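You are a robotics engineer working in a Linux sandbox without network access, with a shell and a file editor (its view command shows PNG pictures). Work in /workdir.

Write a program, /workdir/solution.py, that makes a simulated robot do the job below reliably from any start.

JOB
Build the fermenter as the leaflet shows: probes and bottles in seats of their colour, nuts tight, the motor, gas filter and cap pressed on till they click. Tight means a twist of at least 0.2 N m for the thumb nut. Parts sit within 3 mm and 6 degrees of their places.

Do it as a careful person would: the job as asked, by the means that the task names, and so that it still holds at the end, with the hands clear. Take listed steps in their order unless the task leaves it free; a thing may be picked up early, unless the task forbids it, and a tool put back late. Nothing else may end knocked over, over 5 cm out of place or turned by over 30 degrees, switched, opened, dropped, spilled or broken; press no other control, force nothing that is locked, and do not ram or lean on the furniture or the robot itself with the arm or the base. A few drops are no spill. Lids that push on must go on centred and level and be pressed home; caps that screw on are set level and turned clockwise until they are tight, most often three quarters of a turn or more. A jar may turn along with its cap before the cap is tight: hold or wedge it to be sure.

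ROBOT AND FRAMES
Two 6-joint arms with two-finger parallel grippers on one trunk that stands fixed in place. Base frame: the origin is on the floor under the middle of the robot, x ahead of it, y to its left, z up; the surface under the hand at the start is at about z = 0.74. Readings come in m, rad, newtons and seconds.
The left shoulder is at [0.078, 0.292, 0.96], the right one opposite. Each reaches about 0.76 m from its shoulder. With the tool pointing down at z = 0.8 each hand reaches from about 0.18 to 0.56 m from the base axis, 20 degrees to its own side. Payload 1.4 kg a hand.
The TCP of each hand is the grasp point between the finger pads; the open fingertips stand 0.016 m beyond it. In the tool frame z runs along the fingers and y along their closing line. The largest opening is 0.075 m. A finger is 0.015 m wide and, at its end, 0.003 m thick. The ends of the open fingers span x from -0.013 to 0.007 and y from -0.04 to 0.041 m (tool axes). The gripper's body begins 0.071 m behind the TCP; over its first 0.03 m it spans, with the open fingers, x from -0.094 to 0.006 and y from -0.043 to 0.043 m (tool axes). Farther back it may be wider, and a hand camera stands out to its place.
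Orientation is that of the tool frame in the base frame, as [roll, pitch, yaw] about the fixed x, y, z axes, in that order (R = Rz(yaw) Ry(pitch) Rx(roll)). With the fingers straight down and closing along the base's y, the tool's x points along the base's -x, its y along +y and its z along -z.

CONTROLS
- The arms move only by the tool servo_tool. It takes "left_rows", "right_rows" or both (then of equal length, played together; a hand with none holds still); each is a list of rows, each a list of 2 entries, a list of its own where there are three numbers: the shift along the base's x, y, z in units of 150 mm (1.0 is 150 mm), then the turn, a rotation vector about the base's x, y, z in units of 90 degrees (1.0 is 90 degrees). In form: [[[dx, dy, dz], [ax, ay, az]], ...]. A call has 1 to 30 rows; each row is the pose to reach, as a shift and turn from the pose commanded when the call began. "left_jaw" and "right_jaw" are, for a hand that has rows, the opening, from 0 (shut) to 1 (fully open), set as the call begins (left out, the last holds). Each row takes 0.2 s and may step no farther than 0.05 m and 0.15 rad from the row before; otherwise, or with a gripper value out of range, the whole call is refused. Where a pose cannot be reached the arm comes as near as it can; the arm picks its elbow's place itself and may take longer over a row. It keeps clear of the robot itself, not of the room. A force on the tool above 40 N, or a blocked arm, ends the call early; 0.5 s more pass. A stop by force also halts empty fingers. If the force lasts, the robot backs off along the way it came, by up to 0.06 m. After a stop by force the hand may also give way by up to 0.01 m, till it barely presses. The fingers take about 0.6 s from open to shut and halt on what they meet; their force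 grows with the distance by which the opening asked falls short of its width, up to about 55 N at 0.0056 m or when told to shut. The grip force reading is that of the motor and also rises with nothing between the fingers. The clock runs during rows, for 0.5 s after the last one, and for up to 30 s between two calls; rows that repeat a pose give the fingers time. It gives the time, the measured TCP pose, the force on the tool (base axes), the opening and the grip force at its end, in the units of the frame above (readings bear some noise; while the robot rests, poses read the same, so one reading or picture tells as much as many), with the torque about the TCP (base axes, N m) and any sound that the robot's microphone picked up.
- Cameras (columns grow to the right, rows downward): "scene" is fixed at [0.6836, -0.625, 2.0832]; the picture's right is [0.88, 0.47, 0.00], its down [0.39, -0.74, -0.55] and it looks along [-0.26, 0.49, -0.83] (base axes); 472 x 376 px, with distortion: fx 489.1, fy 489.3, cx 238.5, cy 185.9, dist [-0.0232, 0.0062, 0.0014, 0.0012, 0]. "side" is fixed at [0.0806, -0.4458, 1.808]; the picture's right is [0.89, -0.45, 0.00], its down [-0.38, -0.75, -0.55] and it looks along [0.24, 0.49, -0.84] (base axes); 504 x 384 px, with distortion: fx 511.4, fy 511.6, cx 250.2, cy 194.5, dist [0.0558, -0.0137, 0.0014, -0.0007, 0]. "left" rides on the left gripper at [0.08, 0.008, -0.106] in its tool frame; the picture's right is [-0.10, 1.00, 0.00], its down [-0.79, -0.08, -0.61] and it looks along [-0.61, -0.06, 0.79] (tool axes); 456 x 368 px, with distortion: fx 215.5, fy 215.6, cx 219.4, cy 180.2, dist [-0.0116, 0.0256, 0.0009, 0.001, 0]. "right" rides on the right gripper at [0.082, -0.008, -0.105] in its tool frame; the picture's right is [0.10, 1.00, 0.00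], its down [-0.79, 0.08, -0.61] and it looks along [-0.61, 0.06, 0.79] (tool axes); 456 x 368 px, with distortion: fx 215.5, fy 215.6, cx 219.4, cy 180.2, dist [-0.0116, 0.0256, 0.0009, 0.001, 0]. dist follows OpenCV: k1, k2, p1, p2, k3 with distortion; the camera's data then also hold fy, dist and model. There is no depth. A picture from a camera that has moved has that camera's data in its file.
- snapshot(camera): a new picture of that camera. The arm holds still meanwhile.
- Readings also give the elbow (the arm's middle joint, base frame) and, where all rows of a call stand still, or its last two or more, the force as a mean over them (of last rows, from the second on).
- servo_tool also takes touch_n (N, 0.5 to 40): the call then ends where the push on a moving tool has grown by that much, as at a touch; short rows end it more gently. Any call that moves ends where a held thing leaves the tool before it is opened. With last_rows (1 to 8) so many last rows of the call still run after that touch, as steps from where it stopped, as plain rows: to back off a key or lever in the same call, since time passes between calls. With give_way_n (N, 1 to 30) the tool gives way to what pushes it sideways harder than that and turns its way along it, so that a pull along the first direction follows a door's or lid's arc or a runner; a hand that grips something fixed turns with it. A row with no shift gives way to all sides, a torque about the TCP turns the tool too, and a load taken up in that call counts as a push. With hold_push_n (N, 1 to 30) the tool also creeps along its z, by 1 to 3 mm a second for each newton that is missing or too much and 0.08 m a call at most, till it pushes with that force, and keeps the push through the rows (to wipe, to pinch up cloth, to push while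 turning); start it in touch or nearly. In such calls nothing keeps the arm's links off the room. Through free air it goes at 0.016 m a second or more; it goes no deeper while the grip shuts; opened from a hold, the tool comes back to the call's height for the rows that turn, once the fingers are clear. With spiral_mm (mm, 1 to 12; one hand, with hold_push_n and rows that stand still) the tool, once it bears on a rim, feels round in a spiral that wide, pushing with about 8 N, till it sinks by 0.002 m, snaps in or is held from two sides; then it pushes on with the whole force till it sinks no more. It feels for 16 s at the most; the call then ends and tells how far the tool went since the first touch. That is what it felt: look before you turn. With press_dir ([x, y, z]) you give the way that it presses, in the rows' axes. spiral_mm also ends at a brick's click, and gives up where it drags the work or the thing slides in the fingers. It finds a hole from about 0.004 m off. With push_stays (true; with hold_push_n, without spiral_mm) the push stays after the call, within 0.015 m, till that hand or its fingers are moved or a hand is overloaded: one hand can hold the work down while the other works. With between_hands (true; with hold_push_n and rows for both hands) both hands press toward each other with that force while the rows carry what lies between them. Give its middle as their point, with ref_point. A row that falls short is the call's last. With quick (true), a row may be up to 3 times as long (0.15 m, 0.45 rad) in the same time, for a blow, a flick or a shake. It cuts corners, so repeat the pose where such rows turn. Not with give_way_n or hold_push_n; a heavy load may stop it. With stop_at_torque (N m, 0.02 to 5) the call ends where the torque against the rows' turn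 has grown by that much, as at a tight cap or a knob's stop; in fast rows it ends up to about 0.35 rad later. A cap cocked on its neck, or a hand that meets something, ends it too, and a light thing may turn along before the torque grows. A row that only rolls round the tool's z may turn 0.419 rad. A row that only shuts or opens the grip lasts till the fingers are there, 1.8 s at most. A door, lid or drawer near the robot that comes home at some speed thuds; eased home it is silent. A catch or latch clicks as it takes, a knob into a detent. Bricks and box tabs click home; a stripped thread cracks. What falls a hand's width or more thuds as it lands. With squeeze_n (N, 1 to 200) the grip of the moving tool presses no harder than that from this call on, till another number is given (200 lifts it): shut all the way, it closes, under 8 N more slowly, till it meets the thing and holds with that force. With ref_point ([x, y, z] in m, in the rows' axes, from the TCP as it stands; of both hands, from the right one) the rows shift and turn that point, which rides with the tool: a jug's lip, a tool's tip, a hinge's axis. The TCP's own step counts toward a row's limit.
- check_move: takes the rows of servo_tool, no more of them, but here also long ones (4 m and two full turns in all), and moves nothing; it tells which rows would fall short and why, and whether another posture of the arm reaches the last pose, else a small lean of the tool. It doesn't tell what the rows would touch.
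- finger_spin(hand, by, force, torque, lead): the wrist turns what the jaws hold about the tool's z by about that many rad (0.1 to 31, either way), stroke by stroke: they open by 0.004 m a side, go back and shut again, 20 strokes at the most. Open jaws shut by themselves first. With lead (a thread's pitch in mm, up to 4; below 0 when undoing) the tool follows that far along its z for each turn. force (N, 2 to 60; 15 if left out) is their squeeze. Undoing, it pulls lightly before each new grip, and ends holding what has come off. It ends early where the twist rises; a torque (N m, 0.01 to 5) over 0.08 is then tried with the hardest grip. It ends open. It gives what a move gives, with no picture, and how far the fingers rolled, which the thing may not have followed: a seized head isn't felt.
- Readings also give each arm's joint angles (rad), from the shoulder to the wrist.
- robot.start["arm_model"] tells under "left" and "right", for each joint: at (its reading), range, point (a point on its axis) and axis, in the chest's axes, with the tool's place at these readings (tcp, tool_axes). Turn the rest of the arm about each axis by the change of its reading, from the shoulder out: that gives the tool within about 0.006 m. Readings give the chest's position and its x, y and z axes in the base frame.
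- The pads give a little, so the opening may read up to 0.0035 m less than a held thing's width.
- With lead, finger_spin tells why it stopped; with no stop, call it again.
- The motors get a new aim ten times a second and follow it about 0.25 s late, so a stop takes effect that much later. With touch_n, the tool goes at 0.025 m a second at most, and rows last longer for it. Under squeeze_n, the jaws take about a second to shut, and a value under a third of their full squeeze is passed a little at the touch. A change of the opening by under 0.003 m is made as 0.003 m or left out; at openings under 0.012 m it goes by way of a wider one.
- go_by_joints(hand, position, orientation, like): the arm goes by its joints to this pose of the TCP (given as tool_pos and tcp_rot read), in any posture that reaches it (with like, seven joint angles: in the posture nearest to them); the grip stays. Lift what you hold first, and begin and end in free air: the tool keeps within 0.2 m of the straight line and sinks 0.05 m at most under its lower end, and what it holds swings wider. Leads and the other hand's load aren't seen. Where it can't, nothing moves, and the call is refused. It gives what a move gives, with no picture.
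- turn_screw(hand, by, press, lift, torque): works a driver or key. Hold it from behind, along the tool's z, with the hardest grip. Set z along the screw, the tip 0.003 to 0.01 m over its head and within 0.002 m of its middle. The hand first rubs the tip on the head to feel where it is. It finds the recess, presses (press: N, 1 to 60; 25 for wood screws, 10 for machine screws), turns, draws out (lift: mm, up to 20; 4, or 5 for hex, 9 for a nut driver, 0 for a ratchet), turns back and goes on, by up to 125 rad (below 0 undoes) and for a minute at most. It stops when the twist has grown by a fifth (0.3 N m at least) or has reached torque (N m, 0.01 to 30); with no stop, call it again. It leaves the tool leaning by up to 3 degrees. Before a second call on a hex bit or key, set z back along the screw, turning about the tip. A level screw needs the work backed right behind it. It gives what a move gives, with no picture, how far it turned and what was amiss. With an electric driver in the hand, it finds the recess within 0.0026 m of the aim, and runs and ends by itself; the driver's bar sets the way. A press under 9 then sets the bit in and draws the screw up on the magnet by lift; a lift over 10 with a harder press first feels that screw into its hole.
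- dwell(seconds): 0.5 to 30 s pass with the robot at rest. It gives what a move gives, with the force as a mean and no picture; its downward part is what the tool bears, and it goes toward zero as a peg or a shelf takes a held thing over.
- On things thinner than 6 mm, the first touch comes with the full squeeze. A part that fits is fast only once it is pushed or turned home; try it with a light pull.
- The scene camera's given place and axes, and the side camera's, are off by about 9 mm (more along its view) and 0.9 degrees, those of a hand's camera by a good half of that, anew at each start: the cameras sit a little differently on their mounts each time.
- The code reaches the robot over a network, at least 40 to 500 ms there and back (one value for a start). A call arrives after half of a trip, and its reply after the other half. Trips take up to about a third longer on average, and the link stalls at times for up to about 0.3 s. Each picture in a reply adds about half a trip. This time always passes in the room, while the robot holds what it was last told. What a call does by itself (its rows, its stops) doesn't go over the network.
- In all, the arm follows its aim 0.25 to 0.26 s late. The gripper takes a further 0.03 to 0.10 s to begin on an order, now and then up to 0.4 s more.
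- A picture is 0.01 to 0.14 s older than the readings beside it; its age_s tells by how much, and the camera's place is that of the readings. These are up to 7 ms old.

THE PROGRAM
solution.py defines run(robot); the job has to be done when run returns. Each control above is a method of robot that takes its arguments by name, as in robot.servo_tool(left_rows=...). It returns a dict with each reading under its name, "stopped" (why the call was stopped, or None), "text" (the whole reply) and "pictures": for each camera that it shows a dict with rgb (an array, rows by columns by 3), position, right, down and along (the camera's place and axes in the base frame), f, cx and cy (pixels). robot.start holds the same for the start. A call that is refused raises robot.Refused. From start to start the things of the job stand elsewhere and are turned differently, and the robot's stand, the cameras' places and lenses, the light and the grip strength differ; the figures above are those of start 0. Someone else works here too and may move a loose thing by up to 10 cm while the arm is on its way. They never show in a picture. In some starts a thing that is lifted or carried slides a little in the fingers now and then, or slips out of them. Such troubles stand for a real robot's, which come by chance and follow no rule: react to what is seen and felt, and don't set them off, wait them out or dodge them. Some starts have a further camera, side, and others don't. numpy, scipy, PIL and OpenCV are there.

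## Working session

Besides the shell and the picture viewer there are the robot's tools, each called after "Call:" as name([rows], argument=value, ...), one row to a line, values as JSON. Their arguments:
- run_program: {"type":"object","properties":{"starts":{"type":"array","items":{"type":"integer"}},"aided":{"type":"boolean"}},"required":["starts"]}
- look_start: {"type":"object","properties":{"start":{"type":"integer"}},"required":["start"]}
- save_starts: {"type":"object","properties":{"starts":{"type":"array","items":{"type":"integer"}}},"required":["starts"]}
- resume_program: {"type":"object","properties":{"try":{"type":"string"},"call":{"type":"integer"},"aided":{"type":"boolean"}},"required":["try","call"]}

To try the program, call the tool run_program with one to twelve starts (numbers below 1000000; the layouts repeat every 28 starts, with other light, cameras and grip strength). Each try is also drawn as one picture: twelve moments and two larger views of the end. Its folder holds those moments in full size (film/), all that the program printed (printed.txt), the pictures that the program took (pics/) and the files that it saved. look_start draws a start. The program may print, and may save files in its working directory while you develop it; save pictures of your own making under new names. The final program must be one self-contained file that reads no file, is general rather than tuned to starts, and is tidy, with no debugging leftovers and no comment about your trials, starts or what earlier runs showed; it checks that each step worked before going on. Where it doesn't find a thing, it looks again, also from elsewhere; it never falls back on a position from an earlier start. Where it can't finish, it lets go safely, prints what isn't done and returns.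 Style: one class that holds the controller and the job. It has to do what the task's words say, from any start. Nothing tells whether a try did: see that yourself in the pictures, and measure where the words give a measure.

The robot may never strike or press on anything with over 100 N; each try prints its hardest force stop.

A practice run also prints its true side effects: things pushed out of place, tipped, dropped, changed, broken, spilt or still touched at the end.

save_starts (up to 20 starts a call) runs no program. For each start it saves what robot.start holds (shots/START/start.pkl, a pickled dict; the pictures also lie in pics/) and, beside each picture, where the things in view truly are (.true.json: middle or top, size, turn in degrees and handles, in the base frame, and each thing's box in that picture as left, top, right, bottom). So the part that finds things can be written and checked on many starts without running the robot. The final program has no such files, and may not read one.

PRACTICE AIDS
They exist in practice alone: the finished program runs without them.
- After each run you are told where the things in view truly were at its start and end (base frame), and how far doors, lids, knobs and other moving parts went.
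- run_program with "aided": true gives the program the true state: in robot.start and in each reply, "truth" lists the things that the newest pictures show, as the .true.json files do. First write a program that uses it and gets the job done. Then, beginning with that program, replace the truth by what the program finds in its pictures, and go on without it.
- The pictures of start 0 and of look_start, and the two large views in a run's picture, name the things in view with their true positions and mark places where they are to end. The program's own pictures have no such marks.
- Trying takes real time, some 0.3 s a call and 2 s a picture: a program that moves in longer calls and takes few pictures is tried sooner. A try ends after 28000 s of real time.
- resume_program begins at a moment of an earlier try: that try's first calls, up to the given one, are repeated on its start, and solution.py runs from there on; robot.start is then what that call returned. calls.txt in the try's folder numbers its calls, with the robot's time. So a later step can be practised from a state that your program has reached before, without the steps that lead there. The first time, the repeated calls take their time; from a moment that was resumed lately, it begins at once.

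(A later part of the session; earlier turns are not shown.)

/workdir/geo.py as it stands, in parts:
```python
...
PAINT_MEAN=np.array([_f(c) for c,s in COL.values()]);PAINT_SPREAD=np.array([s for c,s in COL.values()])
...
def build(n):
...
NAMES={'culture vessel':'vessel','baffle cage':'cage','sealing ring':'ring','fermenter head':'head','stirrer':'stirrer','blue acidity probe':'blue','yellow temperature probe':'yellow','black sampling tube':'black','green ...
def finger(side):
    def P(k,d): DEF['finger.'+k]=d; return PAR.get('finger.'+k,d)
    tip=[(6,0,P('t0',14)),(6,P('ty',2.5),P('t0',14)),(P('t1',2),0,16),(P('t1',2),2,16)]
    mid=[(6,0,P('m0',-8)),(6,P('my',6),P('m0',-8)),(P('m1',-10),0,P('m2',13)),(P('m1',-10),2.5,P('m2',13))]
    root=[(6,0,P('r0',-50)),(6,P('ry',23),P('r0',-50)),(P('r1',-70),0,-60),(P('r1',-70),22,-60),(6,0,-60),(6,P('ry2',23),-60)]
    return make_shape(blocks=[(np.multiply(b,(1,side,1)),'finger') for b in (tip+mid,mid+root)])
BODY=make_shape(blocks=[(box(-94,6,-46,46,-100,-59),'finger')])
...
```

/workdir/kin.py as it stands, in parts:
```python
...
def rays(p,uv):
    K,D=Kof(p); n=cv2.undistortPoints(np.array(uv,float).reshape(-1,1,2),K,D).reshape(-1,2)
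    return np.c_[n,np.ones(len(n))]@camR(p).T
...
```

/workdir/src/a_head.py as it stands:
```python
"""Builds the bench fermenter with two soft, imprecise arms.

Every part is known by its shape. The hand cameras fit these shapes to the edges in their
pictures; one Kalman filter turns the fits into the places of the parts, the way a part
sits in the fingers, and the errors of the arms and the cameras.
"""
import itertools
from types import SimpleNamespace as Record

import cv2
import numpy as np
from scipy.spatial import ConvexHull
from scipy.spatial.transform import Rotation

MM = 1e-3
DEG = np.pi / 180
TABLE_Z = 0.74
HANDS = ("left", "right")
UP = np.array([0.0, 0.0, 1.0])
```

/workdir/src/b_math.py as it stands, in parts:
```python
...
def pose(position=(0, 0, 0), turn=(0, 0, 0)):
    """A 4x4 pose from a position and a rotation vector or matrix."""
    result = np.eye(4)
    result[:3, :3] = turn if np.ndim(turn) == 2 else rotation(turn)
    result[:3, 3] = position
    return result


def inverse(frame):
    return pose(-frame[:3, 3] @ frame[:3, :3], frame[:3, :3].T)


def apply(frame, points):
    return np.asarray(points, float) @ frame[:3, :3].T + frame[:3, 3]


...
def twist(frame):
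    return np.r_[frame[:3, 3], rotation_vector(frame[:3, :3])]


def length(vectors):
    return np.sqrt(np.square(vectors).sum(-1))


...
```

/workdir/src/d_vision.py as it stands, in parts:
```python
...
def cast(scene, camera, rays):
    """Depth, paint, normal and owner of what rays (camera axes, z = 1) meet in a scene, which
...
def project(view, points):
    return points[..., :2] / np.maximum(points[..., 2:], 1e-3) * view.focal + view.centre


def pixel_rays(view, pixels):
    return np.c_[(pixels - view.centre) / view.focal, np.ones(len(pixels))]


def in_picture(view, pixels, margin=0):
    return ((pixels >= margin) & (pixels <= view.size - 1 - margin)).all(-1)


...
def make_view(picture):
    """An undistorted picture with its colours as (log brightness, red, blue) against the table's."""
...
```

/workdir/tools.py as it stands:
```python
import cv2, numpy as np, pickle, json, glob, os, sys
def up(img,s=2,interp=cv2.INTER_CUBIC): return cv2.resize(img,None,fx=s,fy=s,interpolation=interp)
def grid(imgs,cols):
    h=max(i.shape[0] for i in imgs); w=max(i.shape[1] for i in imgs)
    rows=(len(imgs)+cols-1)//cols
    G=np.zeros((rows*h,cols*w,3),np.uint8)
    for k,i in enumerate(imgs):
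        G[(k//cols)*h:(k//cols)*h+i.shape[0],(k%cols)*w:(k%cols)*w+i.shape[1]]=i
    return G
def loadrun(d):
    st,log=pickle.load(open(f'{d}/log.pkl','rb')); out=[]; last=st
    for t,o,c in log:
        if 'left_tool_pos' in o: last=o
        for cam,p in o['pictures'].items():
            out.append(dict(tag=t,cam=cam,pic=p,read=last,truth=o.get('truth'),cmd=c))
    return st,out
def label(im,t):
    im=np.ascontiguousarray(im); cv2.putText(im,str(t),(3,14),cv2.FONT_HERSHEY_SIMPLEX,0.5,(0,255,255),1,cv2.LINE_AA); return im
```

```bash
cd /workdir; cat ex_base.py ex1.py fitfinger.py; ls v runs runs/006_start27 shots/0 shots/0/pics
```

```text
class Ex:
    def __init__(s,robot):
        s.r=robot; s.last=robot.start; s.log=[]
        s.cmd={h:s.pose(h) for h in('left','right')}
    def pose(s,h): return np.array(s.last[h+'_tool_pos']),Rot.from_euler('xyz',s.last[h+'_tcp_rot']).as_matrix()
    def rec(s,tag,o):
        s.log.append((tag,o,{h:(c[0].copy(),c[1].copy()) for h,c in s.cmd.items()}))
    def move(s,h,p,R=None,jaw=None,v=0.04,hold=0,**kw):
        p=np.array(p,float)
        while True:
            p0,R0=s.cmd[h]; R=R0 if R is None else R
            d=p-p0; w=logR(R@R0.T); n=max(1,int(np.ceil(max(np.linalg.norm(d)/v,np.linalg.norm(w)/0.13))))
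            m=min(n,30-hold)
            rows=[[list(d*k/n/0.15),list(w*k/n/(np.pi/2))] for k in range(1,m+1)]
            rows+=[rows[-1]]*hold
            a={h+'_rows':rows}
            if jaw is not None: a[h+'_jaw']=jaw
            o=s.r.servo_tool(**a,**kw); s.last=o
            s.cmd[h]=(p0+d*m/n,rv(w*m/n)@R0); s.rec('move',o)
            if o['stopped']: print('STOP',o['text']); s.cmd[h]=s.pose(h); return o
            if m==n: break
        pp,RR=s.pose(h); print(h,'t',o['time_s'],np.round(p,3),'err',np.round((pp-p)*1000,1),np.round(np.degrees(logR(RR@R.T)),1),'F',o[h+'_ft_force'],o[h+'_opening'])
        return o
    def snap(s,c,tag='snap'):
        o=s.r.snapshot(camera=c); s.rec(tag,o); return o
    def save(s): pickle.dump((s.r.start,s.log),open('log.pkl','wb'))
def run(robot):
    e=Ex(robot); T={t['name']:np.array(t['centre']) for t in robot.start['truth']}
    obs=[(np.array(t['centre'][:2]),max(t['size'][:2])/2,t['foot_top_z'][1]) for t in robot.start['truth']]
    Y=T['yellow temperature probe']; B=np.array([Y[0]-0.095,Y[1]+0.255,0.75])
    obs+=[(B[:2]+d,0.01,0.89) for d in ([0.08,0],[-0.03,0.075],[-0.03,-0.075])]+[(Y[:2]+[0,0.05],0.03,0.87)]
    A={h:Arm(robot.start['arm_model'][h]) for h in('left','right')}
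    def view(h,name,X,heads,tilts,ahead=0.04,jaw=None):
        sh=np.array([0.06,0.3 if h=='left' else -0.3]); first=True
        for hd in heads:
          for t in tilts:
            R=att(np.arctan2(*(X[:2]-sh)[::-1])+np.radians(hd),np.radians(t)); p=X-R@[ahead,0,0.02]
            for pt,r,m in (([0,0,0.016],0.06,0.025),([0.08,0,-0.106],0.04,0.05),([-0.05,0,-0.07],0.09,0.04)):
                w=p+R@pt; top=max([0.77]+[z for c,rr,z in obs if np.hypot(*(w[:2]-c))<r+rr]); p[2]+=max(0,top+m-w[2])
            if A[h].ik(p,R,m=0.08)[1]>1e-3 or p[0]<0.2: continue
            c,Rc=e.cmd[h]
            def hi(p,R):
                for z in np.arange(0.985,p[2],-0.01):
                    if A[h].ik(np.r_[p[:2],z],R,m=0.05)[1]<1e-3: return np.r_[p[:2],z]
                return p
            e.move(h,hi(c,Rc),Rc); e.move(h,hi(p,R),R,jaw=jaw); o=e.move(h,p,R,hold=2)
            if any('reach' in k for k in o): e.cmd[h]=e.pose(h)
            e.snap(h,name)
    for n in ('fermenter head',): view('left',n,T[n],(-90,-45,0,45,90),(0,30))
    for n in ('sealing ring','culture vessel','baffle cage'): view('left',n,T[n],(-50,0,50),(0,35),0.06)
    view('left','base',B+[0,0,0.03],(-60,0,50,100),(0,30),0.06)
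    view('left','post',B+[0.08,0,0.12],(0,40),(10,40))
    e.move('left',[0.35,0.3,1.0],att(0,0.3));e.move('left',[0.3,0.5,1.0],att(0.5,0.3))
    for j in (0.75,0.5,0.25,0.1,0):
        e.move('left',[0.3,0.5,1.0],jaw=j,hold=5); e.snap('left','jaw')
    for n in ('yellow temperature probe','blue acidity probe','black sampling tube'): view('right',n,T[n]+[0,0,0.05],(-20,20),(5,45),0.03)
    for n in ('acid bottle','inoculum vial','thumb nut','stirrer'): view('right',n,T[n],(-30,30),(0,35))
    for x,y in ((0.28,-0.1),(0.28,-0.25),(0.4,-0.35),(0.55,-0.2)): view('right','area',np.array([x,y,0.75]),(0,),(0,35))
    e.snap('scene');e.snap('side')
    e.save()
    print(' '*3000)
from geo import *
from tools import *
import geo,time
np.set_printoptions(precision=2,suppress=True,linewidth=150)
def toolpose(r,h): return pose(r[h+'_tool_pos'],Rotation.from_euler('xyz',r[h+'_tcp_rot']).as_matrix())
G=[]
for s in range(40):
    d=pickle.load(open(f'shots/{s}/start.pkl','rb'))
    for h in HANDS:
        v=make_view(d['pictures'][h]); G.append(Record(s=s,h=h,views=[(v,d[h+'_opening'])],M0=inverse(toolpose(d,h))@v.camera))
for s in (27,20,35):
    st,V=loadrun(f'runs/006_start{s}')
    for g in G:
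        if g.s==s: g.views+=[(make_view(v['pic']),v['read'][g.h+'_opening']) for i,v in enumerate(V) if v['cam']==g.h and (v['tag']=='jaw' or i%6==0)]
for g in G: g.M=g.M0.copy()
for it,(reach,tols) in enumerate([(22,(15,10,7,5)),(8,(5,3,2,1.5)),(4,(2,1.5,1)),(3,(1.5,1)),(3,(1,.8)),(3,(.8,.7)),(3,(.7,.7))]):
    F=[finger(-1),finger(1)]; keys=[k for k in DEF if k.startswith('finger')]; dF=[]
    for k in keys:
        v0=PAR.get(k,DEF[k]);PAR[k]=v0+1e-3; f2=[finger(-1),finger(1)];PAR[k]=v0
        dF.append([(a.points-b.points)/1e-3 for a,b in zip(f2,F)])
    dF=np.array(dF);HH=np.eye(len(keys))/4.;bb=np.array([(DEF[k]-PAR[k])/4. for k in keys])
    for g in G:
        Es=[]
        for v,w in g.views:
            sc=[(F[0],pose((0,-w/2,0))),(F[1],pose((0,w/2,0))),(BODY,pose())]
            W=pose((0,0,3)); E=visible_edges(v,W@g.M,[(a,W@b) for a,b in sc],[0,1]); find_edges(v,E,reach)
            E.weight=E.weight*(E.paints[0]!=E.paints[1])*(E.points[:,2]>-0.044)
            E.X=E.points+np.outer(E.owner-.5,[0,w,0]);Es.append((v,E))
        for tol in tols:
            Js=[];rs=[];ws=[];Ks=[]
            for v,E in Es:
                Y=apply(inverse(g.M),E.X); r,c,gr=edge_errors(v,E,Y,tol); E.c=c*(E.weight>0)
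                Js.append(np.c_[-gr,-np.cross(Y,gr)]);rs.append(r);ws.append(c*E.weight/max(.6,tol/2)**2);Ks.append(np.einsum('knj,nj->nk',dF[:,E.owner,E.number],gr@g.M[:3,:3].T))
            J,r,w,K=map(np.concatenate,(Js,rs,ws,Ks)); L=np.diag(1/np.array([.003,.003,.005,.006,.006,.006])**2)
            H=J.T@(J*w[:,None])+L;b=J.T@(w*r)-L@twist(inverse(g.M0)@g.M);d=np.linalg.solve(H,b);g.M=g.M@pose(d[:3],d[3:])
        C=K.T@(J*w[:,None]);HH+=K.T@(K*w[:,None])-C@np.linalg.solve(H,C.T);bb+=K.T@(w*r)-C@d;g.rms=np.sqrt((w*r*r).sum()/w.sum());g.Es=Es;g.q=Es[0][1].c.sum();g.cov=np.linalg.inv(H)
    if it>0:
        for k,x in zip(keys,np.linalg.solve(HH,bb)): PAR[k]+=x
    print(it,np.mean([g.rms for g in G]),np.percentile([g.q for g in G],[0,5,50]))
print({k[7:]:round(PAR[k],2) for k in keys})
for h in HANDS:
    T=np.array([twist(inverse(g.M0)@g.M) for g in G if g.h==h])*1000;print(h,T.mean(0),T.std(0))
print(np.sqrt(np.diag(G[0].cov))*1000)
json.dump(PAR,open('par.json','w'));pickle.dump({(g.s,g.h):(g.M0,g.M) for g in G},open('mounts.pkl','wb'))
G.sort(key=lambda g:g.q)
cv2.imwrite('v/a.png',grid([overlay(*g.Es[0],g.Es[0][1].c,4)[330:960,380:1380] for g in (G[0],G[1],G[40],G[-1])],2))
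runs:
003_start0
004_start27
005_start20
005_start27
006_start20
006_start27
006_start35

runs/006_start27:
calls.txt
film
film.png
log.pkl
pics
printed.txt
solution.py

shots/0:
pics
start.pkl

shots/0/pics:
000_left.json
000_left.png
000_left.true.json
000_right.json
000_right.png
000_right.true.json
000_scene.json
000_scene.png
000_scene.true.json
000_side.json
000_side.png
000_side.true.json

v:
a.png
b.png
leaf.png
```

View /workdir/start0/pics/000_scene.png

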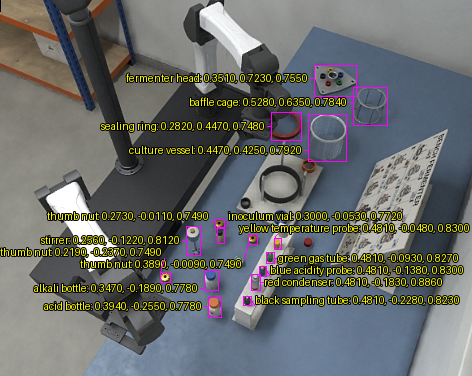

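```bash
cd /workdir; cat > sheet.py <<'E'
from tools import *
d=sys.argv[1]; idx=eval(sys.argv[2]); cols=int(sys.argv[3]); s=float(sys.argv[4]) if len(sys.argv)>4 else 1
st,V=loadrun(d)
cv2.imwrite(sys.argv[5] if len(sys.argv)>5 else 'v/a.png',grid([label(up(np.array(V[i]['pic']['rgb'])[::-1,::-1,::-1].astype(np.uint8),s),f"{i} {V[i]['tag']}") for i in idx],cols))
E
python sheet.py runs/006_start27 "[0,3,5,10,11,16,17,21,22,24,25,27,29,32,33,35]" 4 1 v/a.png; python sheet.py runs/006_start27 "[41,42,44,46,48,50,52,54,56,58,60,62,64,66,68,70]" 4 1 v/b.png
```

```text
(no output)
```

View /workdir/v/a.png

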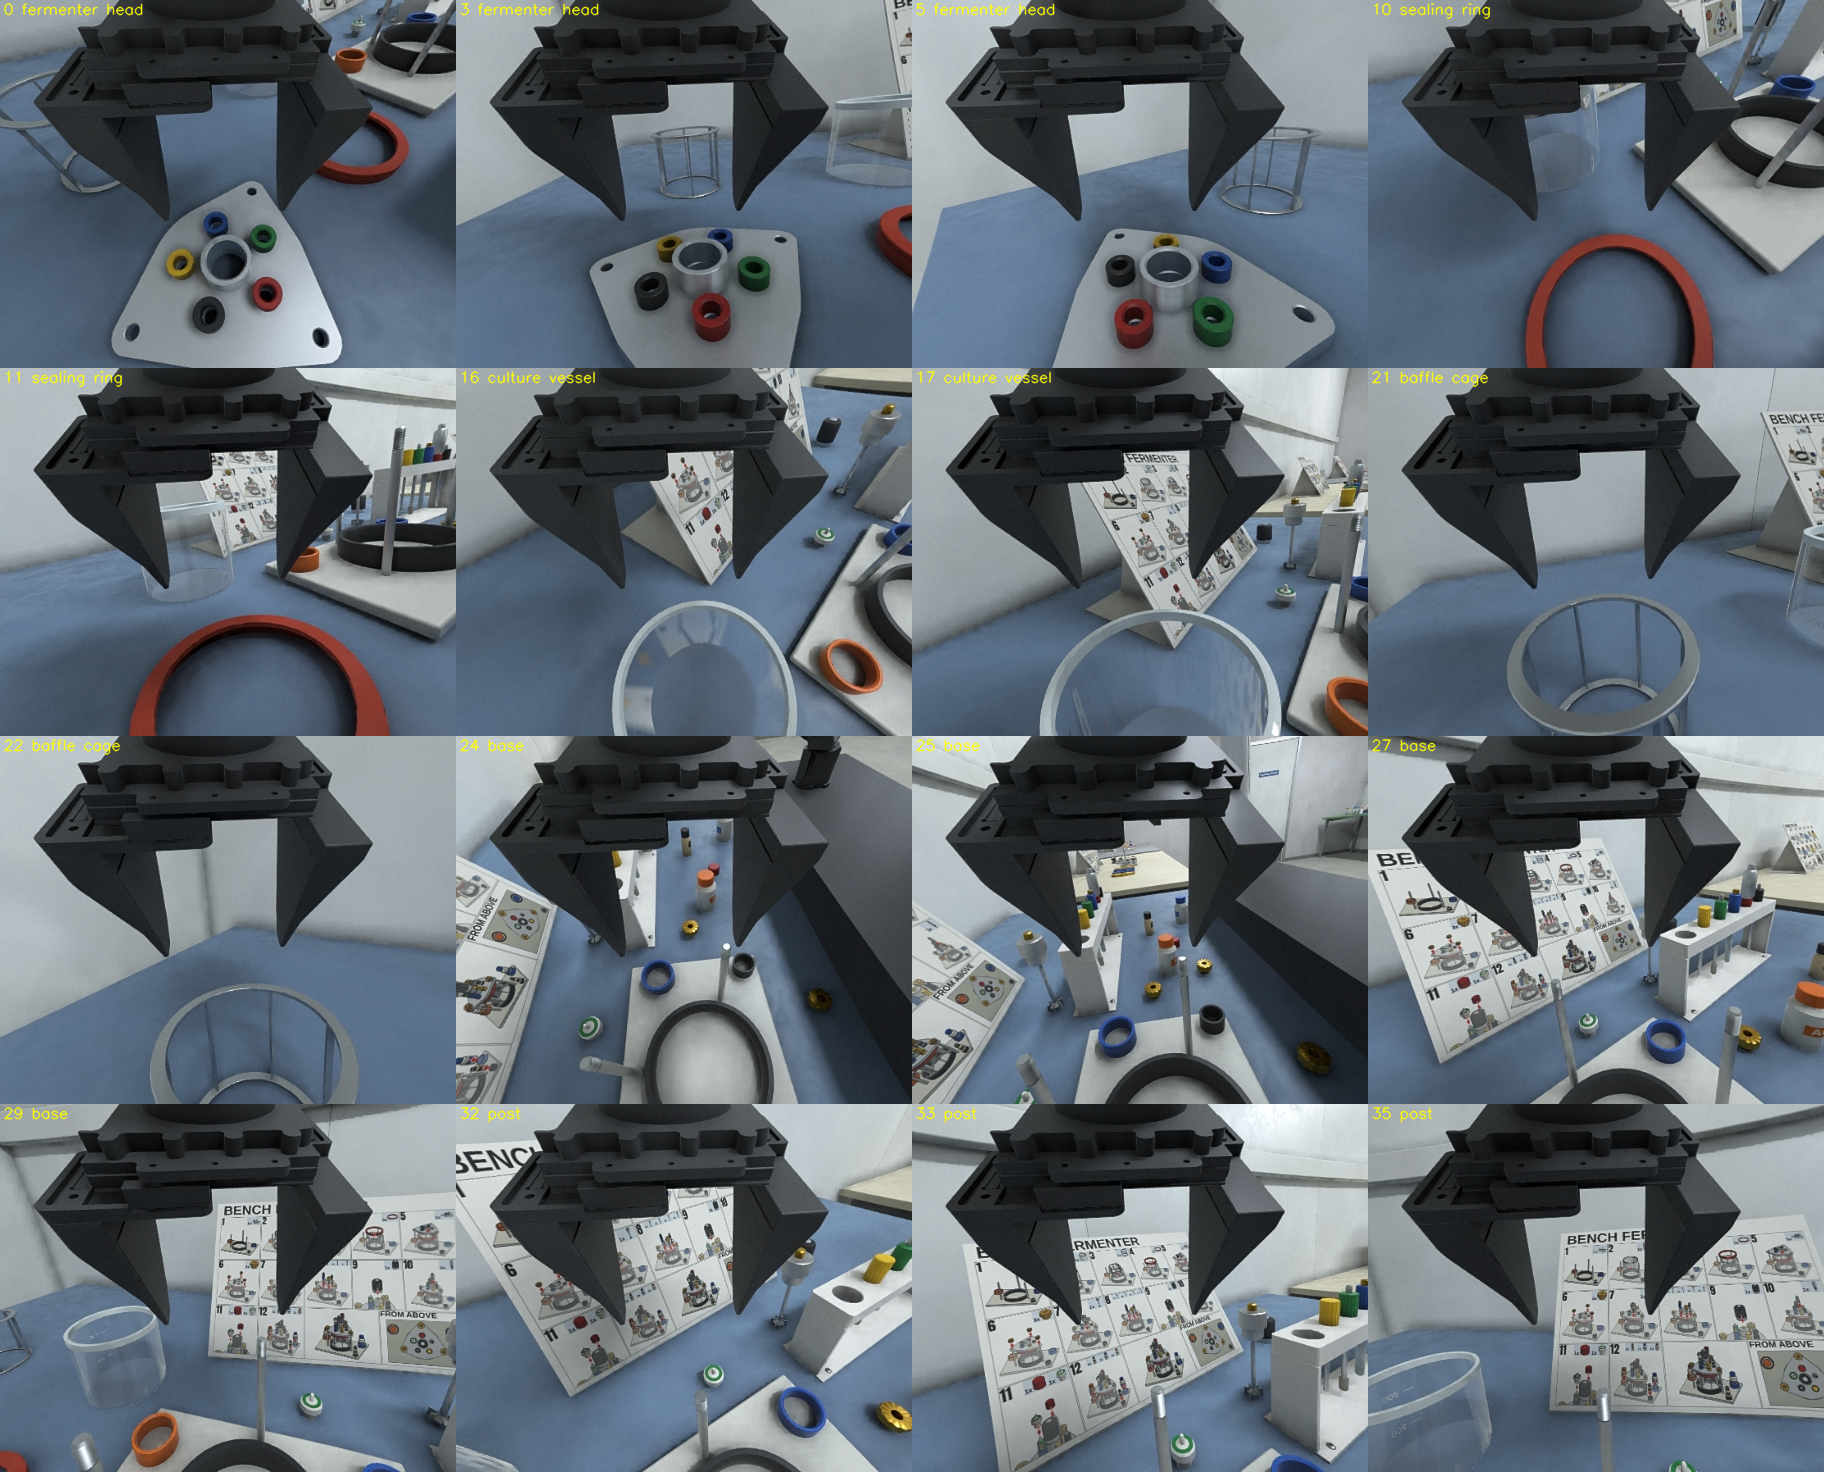

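View /workdir/v/b.png

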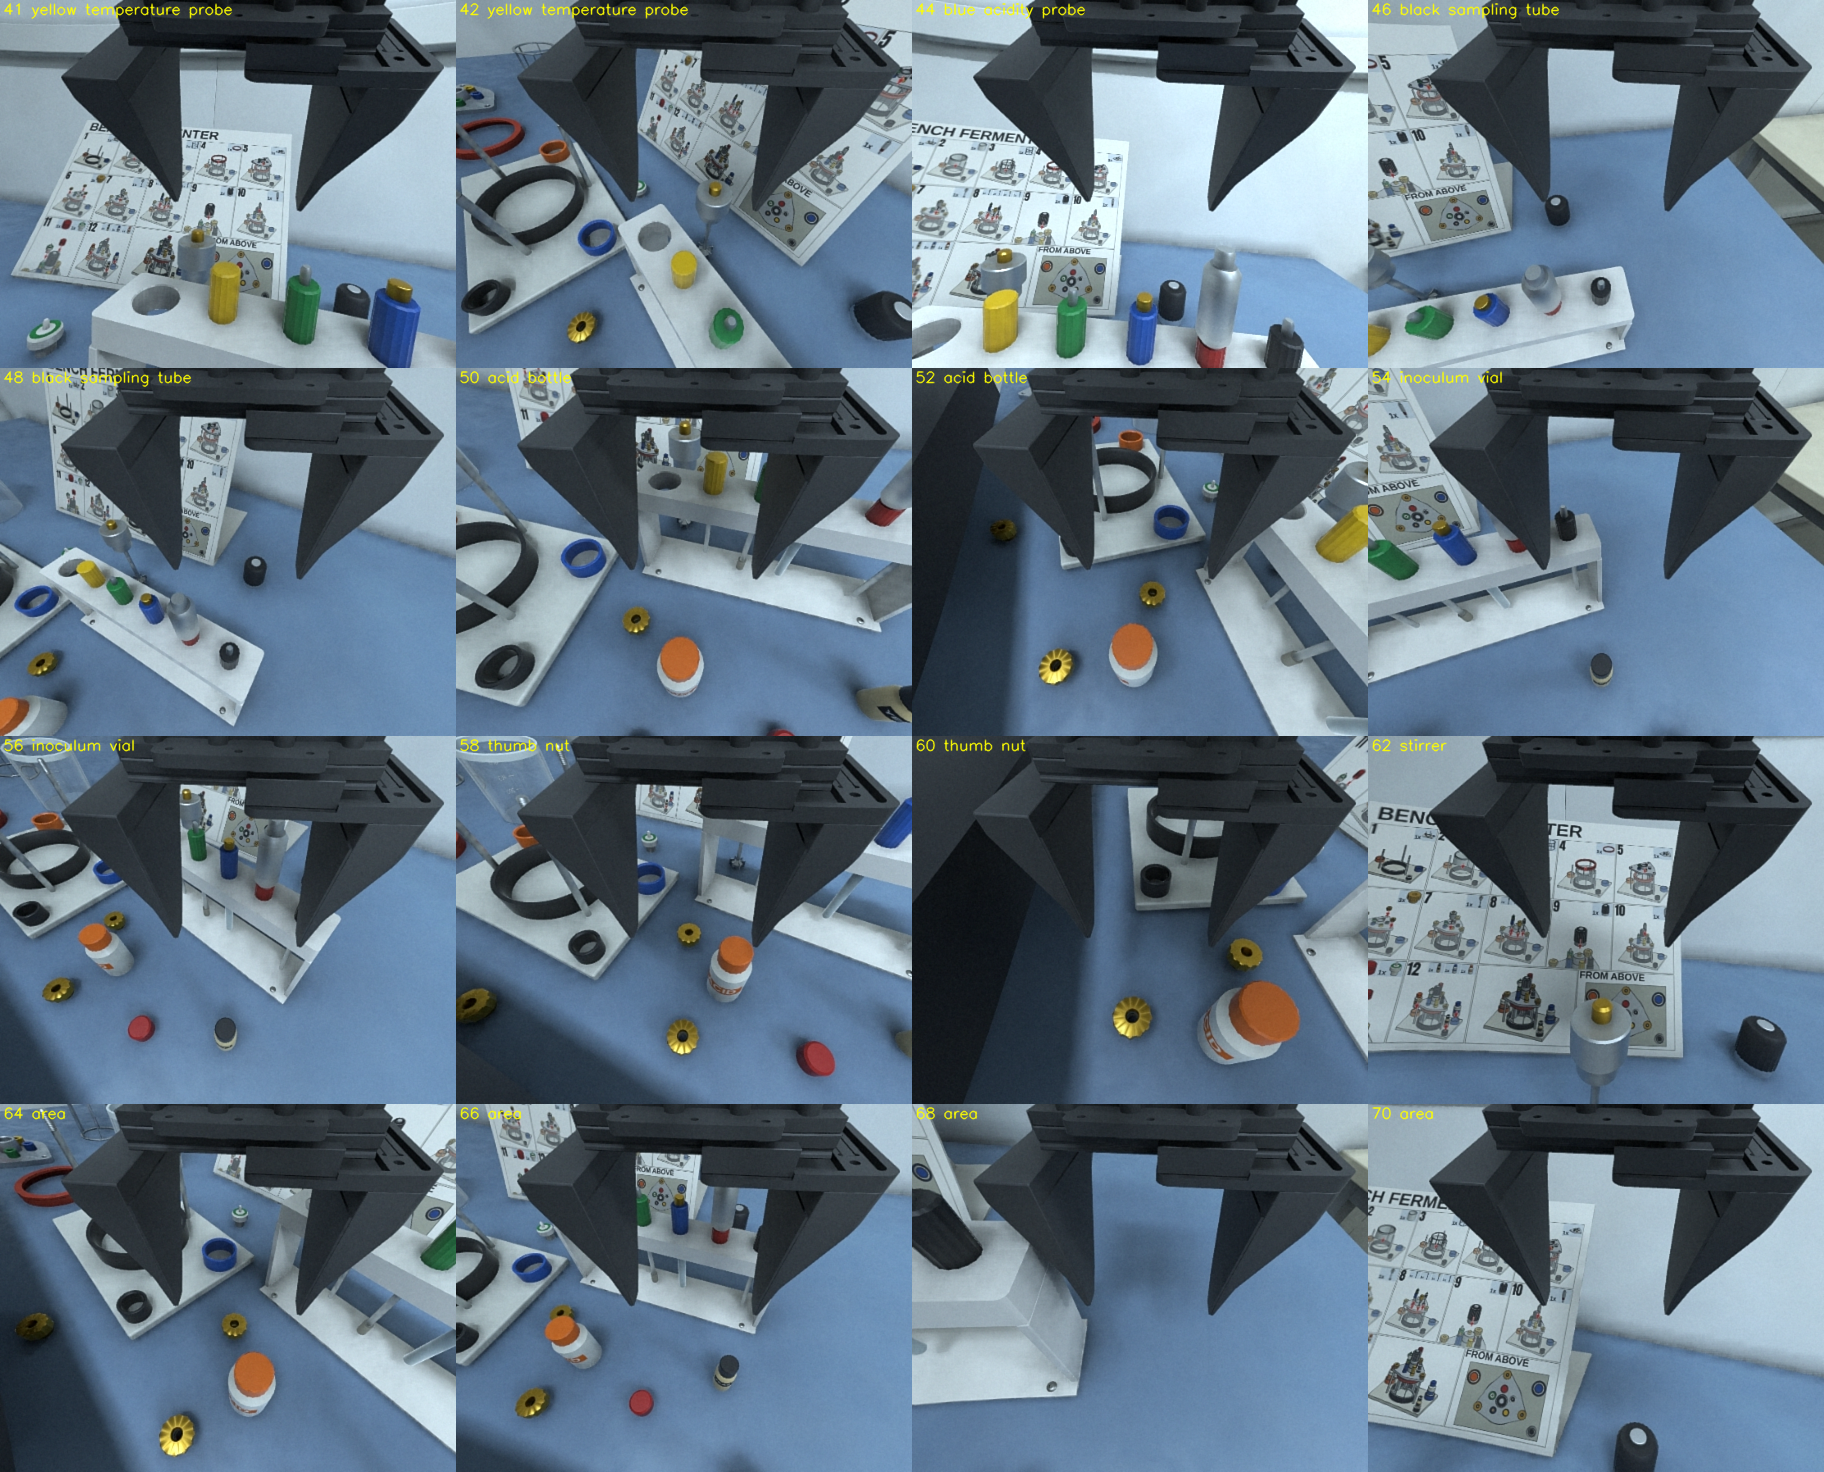

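View /workdir/v/leaf.png

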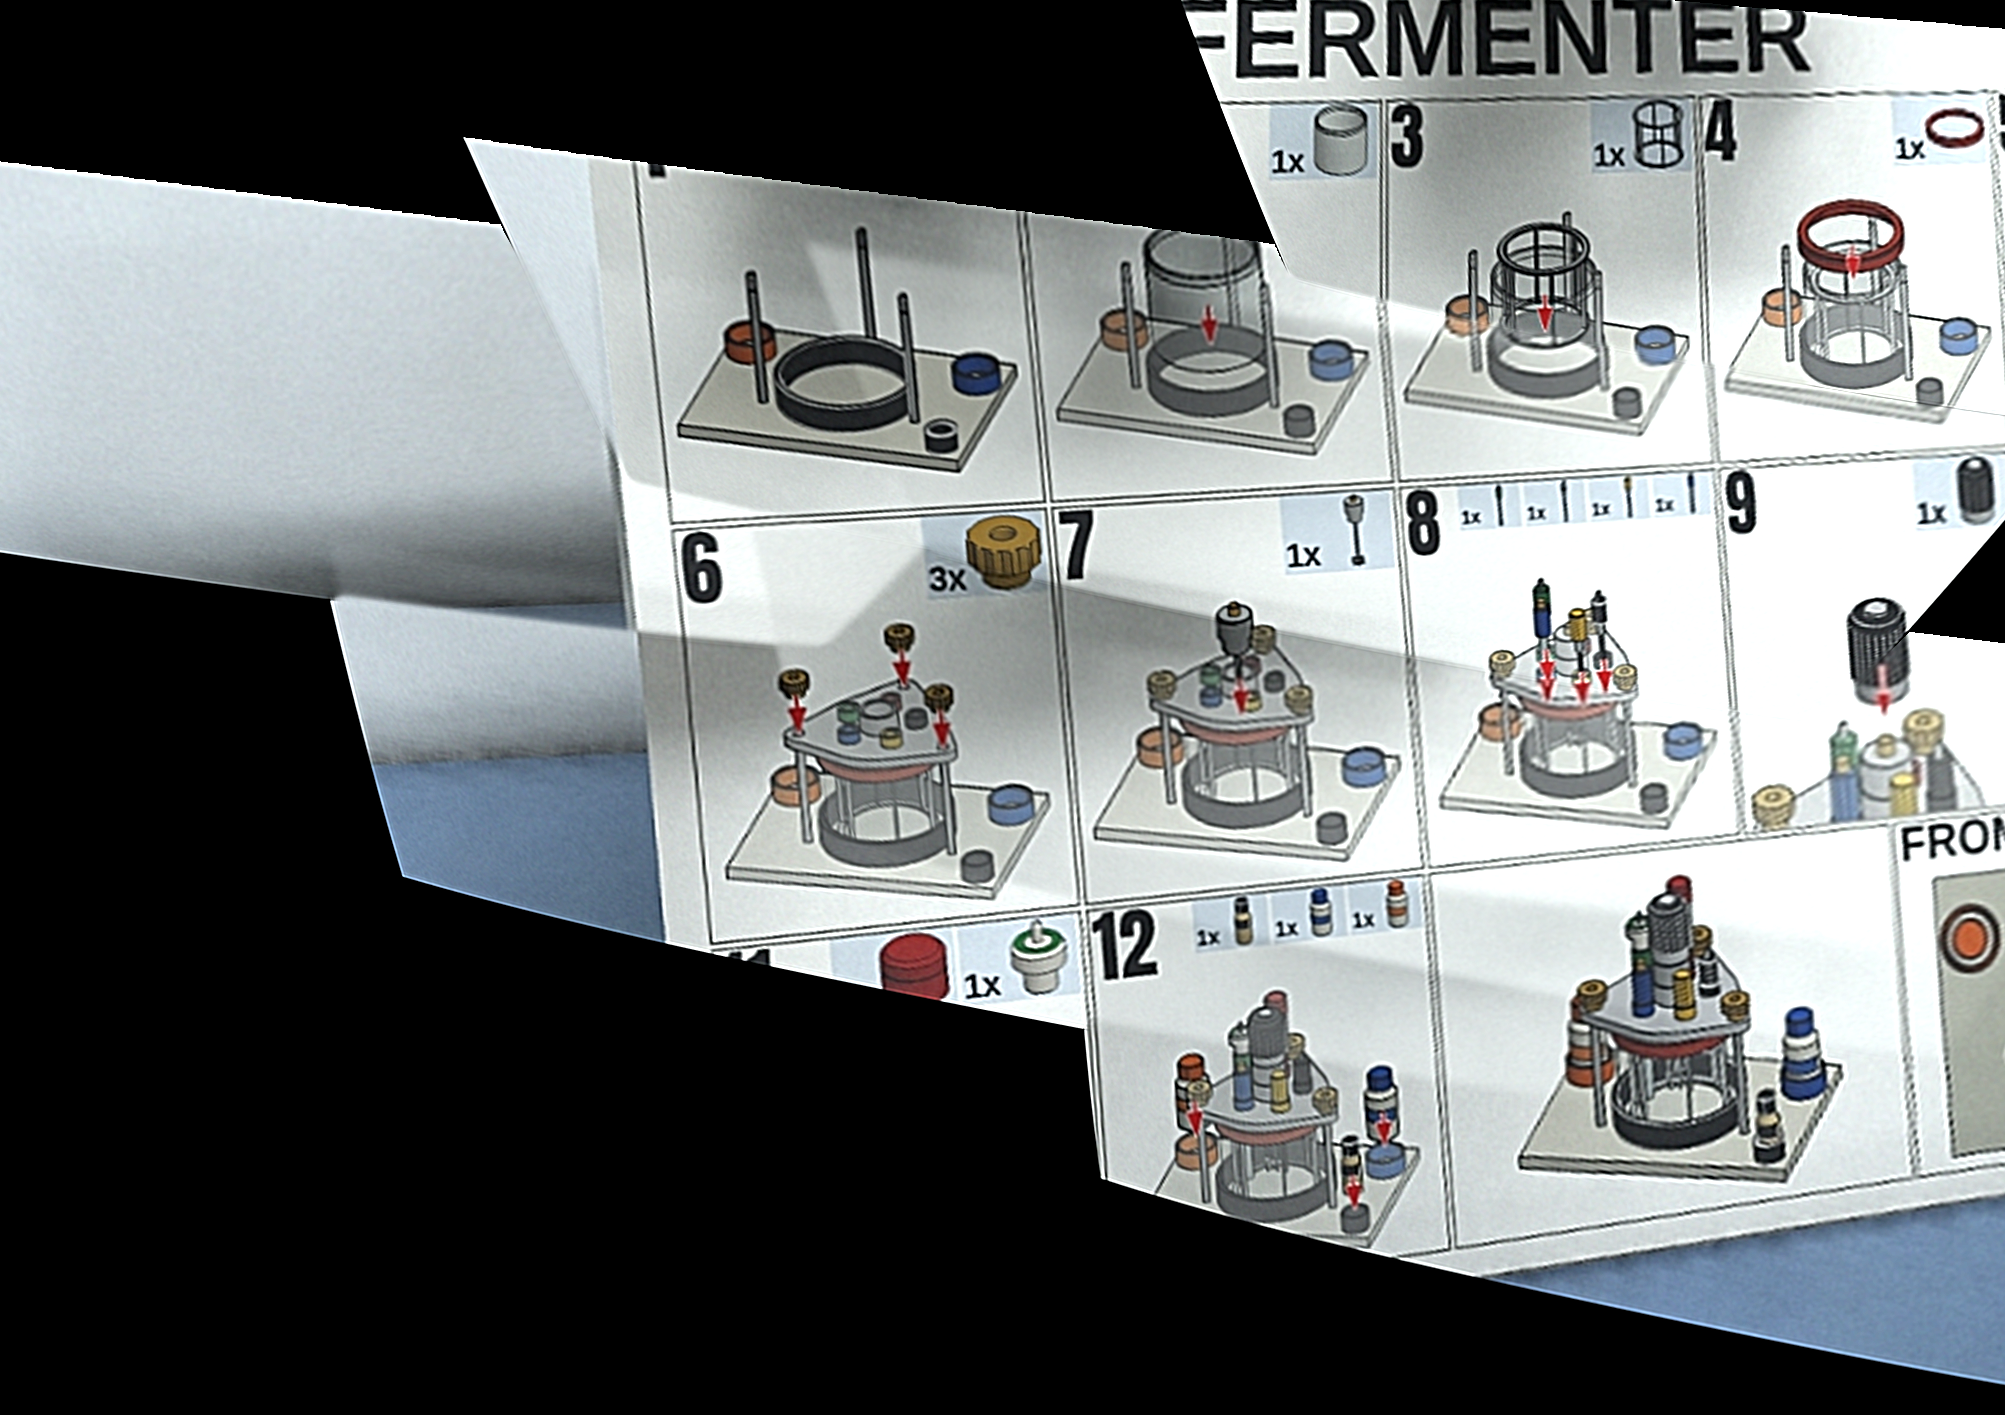

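```bash
cd /workdir; cat > coarse.py <<'E'
from geo import *
from tools import *
import geo,time
np.set_printoptions(precision=2,suppress=True,linewidth=150)
def toolpose(r,h): return pose(r[h+'_tool_pos'],Rotation.from_euler('xyz',r[h+'_tcp_rot']).as_matrix())
MOUNT=pickle.load(open('mounts.pkl','rb'))
def truth_things(lists):
    out=[]
    for L in lists:
        for t in L or []:
            n=NAMES.get(t['name'])
            if n is None: continue
            c=np.array(t['centre'])
            if any(m==n and length(c-c2)<0.02 for m,c2,_ in out): continue
            out.append((n,c,t))
    res=[]
    for n,c,t in out:
        yaw=0; xy=c[:2]
        if n=='head':
            yaw=(t['yaw_deg']+90)*DEG if 'yaw_deg' in t else (t['yaw']+90)*DEG; hd=t['handles']; xy=np.array(hd[0] if isinstance(hd,list) else list(hd.values())[0])[:2]
        res.append([n,pose((*xy,t['foot_top_z'][0]),(0,0,yaw))])
    return res
F=[finger(-1),finger(1)]
def hand(tool,w): return [(F[0],tool@pose((0,-w/2,0))),(F[1],tool@pose((0,w/2,0))),(BODY,tool)]
def paint_maps(view):
    c=view.colour[:,:,None,:]
    d=np.square((c-PAINT_MEAN)/PAINT_SPREAD).sum(-1)
    L=(1+d/4)**-3.5/PAINT_SPREAD.prod(1)
    return np.log(L/L.max(-1,keepdims=True)+0.1).astype(np.float32)
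def cem(view,scene,tool,M,w,rng,sig=(.012,.012,.012,.05,.05,.05)):
    cam=tool@M
    px=np.mgrid[-20:476:4,-20:388:4].reshape(2,-1).T.astype(float); rays=pixel_rays(view,px)
    d,p,n,o=cast(scene,cam,rays); sh=(124,102)
    P=p.reshape(sh).astype(np.uint8); edge=cv2.dilate(P,np.ones((5,5)))!=cv2.erode(P,np.ones((5,5)))
    near=cv2.dilate((o.reshape(sh)>=0).astype(np.uint8),np.ones((5,5)))>0
    k=np.flatnonzero((edge&near).ravel()&(d<0.8)&(p>0))
    if len(k)<30: return tool,0
    dmin=cv2.erode(d.reshape(sh).astype(np.float32),np.ones((5,5))).ravel()
    k=rng.permutation(k)[:1500]
    X=apply(cam,rays[k]*np.where(o[k]<0,dmin[k],d[k])[:,None]); p=p[k]
    full=np.mgrid[0:456:2,0:368:2].reshape(2,-1).T.astype(float)
    W=pose((0,0,3)); occ=cast(hand(W,w),W@M,pixel_rays(view,full))[3].reshape(228,184).T>=0
    occ=cv2.dilate(cv2.resize(occ.astype(np.uint8),(456,368),interpolation=0),np.ones((5,5)))>0
    L=paint_maps(view); L[occ]=-1.2
    mean=np.zeros(6); C=np.diag(np.square(sig))
    for it,b in enumerate((5,4,3,3,2,2,1.5,1.5,1,1,1,1)):
        Lb=cv2.GaussianBlur(L,(0,0),b)
        S=rng.multivariate_normal(mean,C,900 if it==0 else 300)
        Ts=np.array([inverse(tool@pose(s[:3],s[3:])@M) for s in S],np.float32)
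        Y=X.astype(np.float32)@Ts[:,:3,:3].transpose(0,2,1)+Ts[:,None,:3,3]
        uv=project(view,Y); ins=in_picture(view,uv); u=np.clip(uv+.5,0,view.size-1).astype(int)
        sc=np.where(ins,Lb[u[...,1],u[...,0],p],-1.2).mean(1)-0.002*np.square(S/sig).sum(1)
        e=S[np.argsort(-sc)[:30]]; mean=e.mean(0); C=np.cov(e.T)*1.3+0.05*C
    return tool@pose(mean[:3],mean[3:]),sc.max()
if __name__=='__main__':
    s=int(sys.argv[1]); st,V=loadrun(f'runs/006_start{s}')
    print([t for t in st['truth'] if 'head' in t['name']])
    th=truth_things([st['truth']]+[v['truth'] for v in V])
    Y=dict(th)['yellow'][:2,3]
    th+=[['base',pose((Y[0]-0.097,Y[1]+0.255,TABLE_Z))],['rack',pose((*Y,TABLE_Z))]]
    print([(n,f[:3,3].round(3).tolist()) for n,f in th])
    scene=[(build(n),f) for n,f in th]; rng=np.random.default_rng(0); R=[];ims=[]
    for i,v in enumerate(V):
        h=v['cam']
        if h not in HANDS: continue
        view=make_view(v['pic']); M0,M=MOUNT[s,h]; tool=view.camera@inverse(M0); w=v['read'][h+'_opening']
        t2,sc=cem(view,scene,tool,M,w,rng)
        R.append(dict(i=i,h=h,read=tool,tool=t2,M=M,w=w,q=np.array(v['read'][h+'_joint angles'])[[0,1,3,4,5,6]],sc=sc))
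    pickle.dump((th,R),open(f'coarse{s}.pkl','wb'))
    for r in R[::4]: print(r['i'],r['h'],twist(inverse(r['read'])@r['tool'])*1000,round(r['sc'],2))
E
export OMP_NUM_THREADS=1; time (python coarse.py 27 > v/c27.txt & python coarse.py 20 >v/c20.txt; wait; python coarse.py 35 > v/c35.txt); cat v/c27.txt
```

```text
[{'name': 'fermenter head', 'centre': [0.244, 0.606, 0.755], 'size': [0.173, 0.155, 0.03], 'yaw': 104.0, 'tilt': 0, 'foot_top_z': [0.74, 0.77], 'handles': [[0.257, 0.609, 0.764]]}]
[('vessel', [0.474, 0.375, 0.74]), ('cage', [0.458, 0.646, 0.74]), ('ring', [0.285, 0.407, 0.74]), ('head', [0.257, 0.609, 0.74]), ('stirrer', [0.499, -0.052, 0.74]), ('blue', [0.431, -0.188, 0.76]), ('yellow', [0.431, -0.098, 0.77]), ('black', [0.431, -0.278, 0.752]), ('green', [0.431, -0.143, 0.754]), ('condenser', [0.431, -0.233, 0.836]), ('acid', [0.3, -0.106, 0.74]), ('alkali', [0.226, -0.327, 0.74]), ('vial', [0.323, -0.277, 0.74]), ('nut', [0.334, -0.048, 0.74]), ('nut', [0.176, 0.092, 0.74]), ('nut', [0.235, -0.091, 0.74]), ('motor', [0.605, -0.233, 0.74]), ('filter', [0.474, 0.096, 0.74]), ('base', [0.334, 0.157, 0.74]), ('rack', [0.431, -0.098, 0.74])]
0 left [  2.24   1.91   2.15 -38.52  -2.6   41.36] -0.8
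4 left [  2.56   6.42   5.33   8.11 -53.31  32.16] -0.5
8 left [-5.72  2.33  4.77 39.88  3.76 70.46] -0.74
12 left [  0.13   4.54   2.99  10.31 -52.95  43.02] -0.83
16 left [  2.15   1.56  -1.6  -45.03 -24.32  46.47] -0.63
20 left [  0.49   4.18  -6.12  30.62 -45.01  10.83] -0.31
24 left [  1.25   4.01   1.13 -24.15 -20.93  57.  ] -0.71
28 left [  0.43   4.18   2.11  17.54 -46.53  59.3 ] -0.65
32 left [  1.47   4.47  -7.03  -5.83 -15.75  48.98] -0.66
36 left [  5.94   7.18  -2.27  -4.21 -52.97  35.76] -0.57
40 left [  4.73   6.98  -3.18  -4.54 -47.36  41.07] -0.59
44 right [ 3.3   0.54 -1.72 15.49 -9.57 -3.85] -0.57
48 right [-2.18 -0.74  2.66  8.14 43.16 -0.49] -0.45
52 right [ 1.59 -2.71 -1.37 34.49  7.24  0.26] -0.71
56 right [ 0.84 -0.15 -1.56 27.77  9.08  4.88] -0.61
60 right [  0.21  -7.04  -2.29 -23.43  13.14   3.38] -0.76
64 right [-1.29 -2.96 -0.62 25.36 11.4   3.44] -0.66
68 right [  5.3   -6.51  -1.82 -44.05  32.58 -14.62] -0.68
real	2m49.923s
user	3m45.716s
sys	0m13.184s
```

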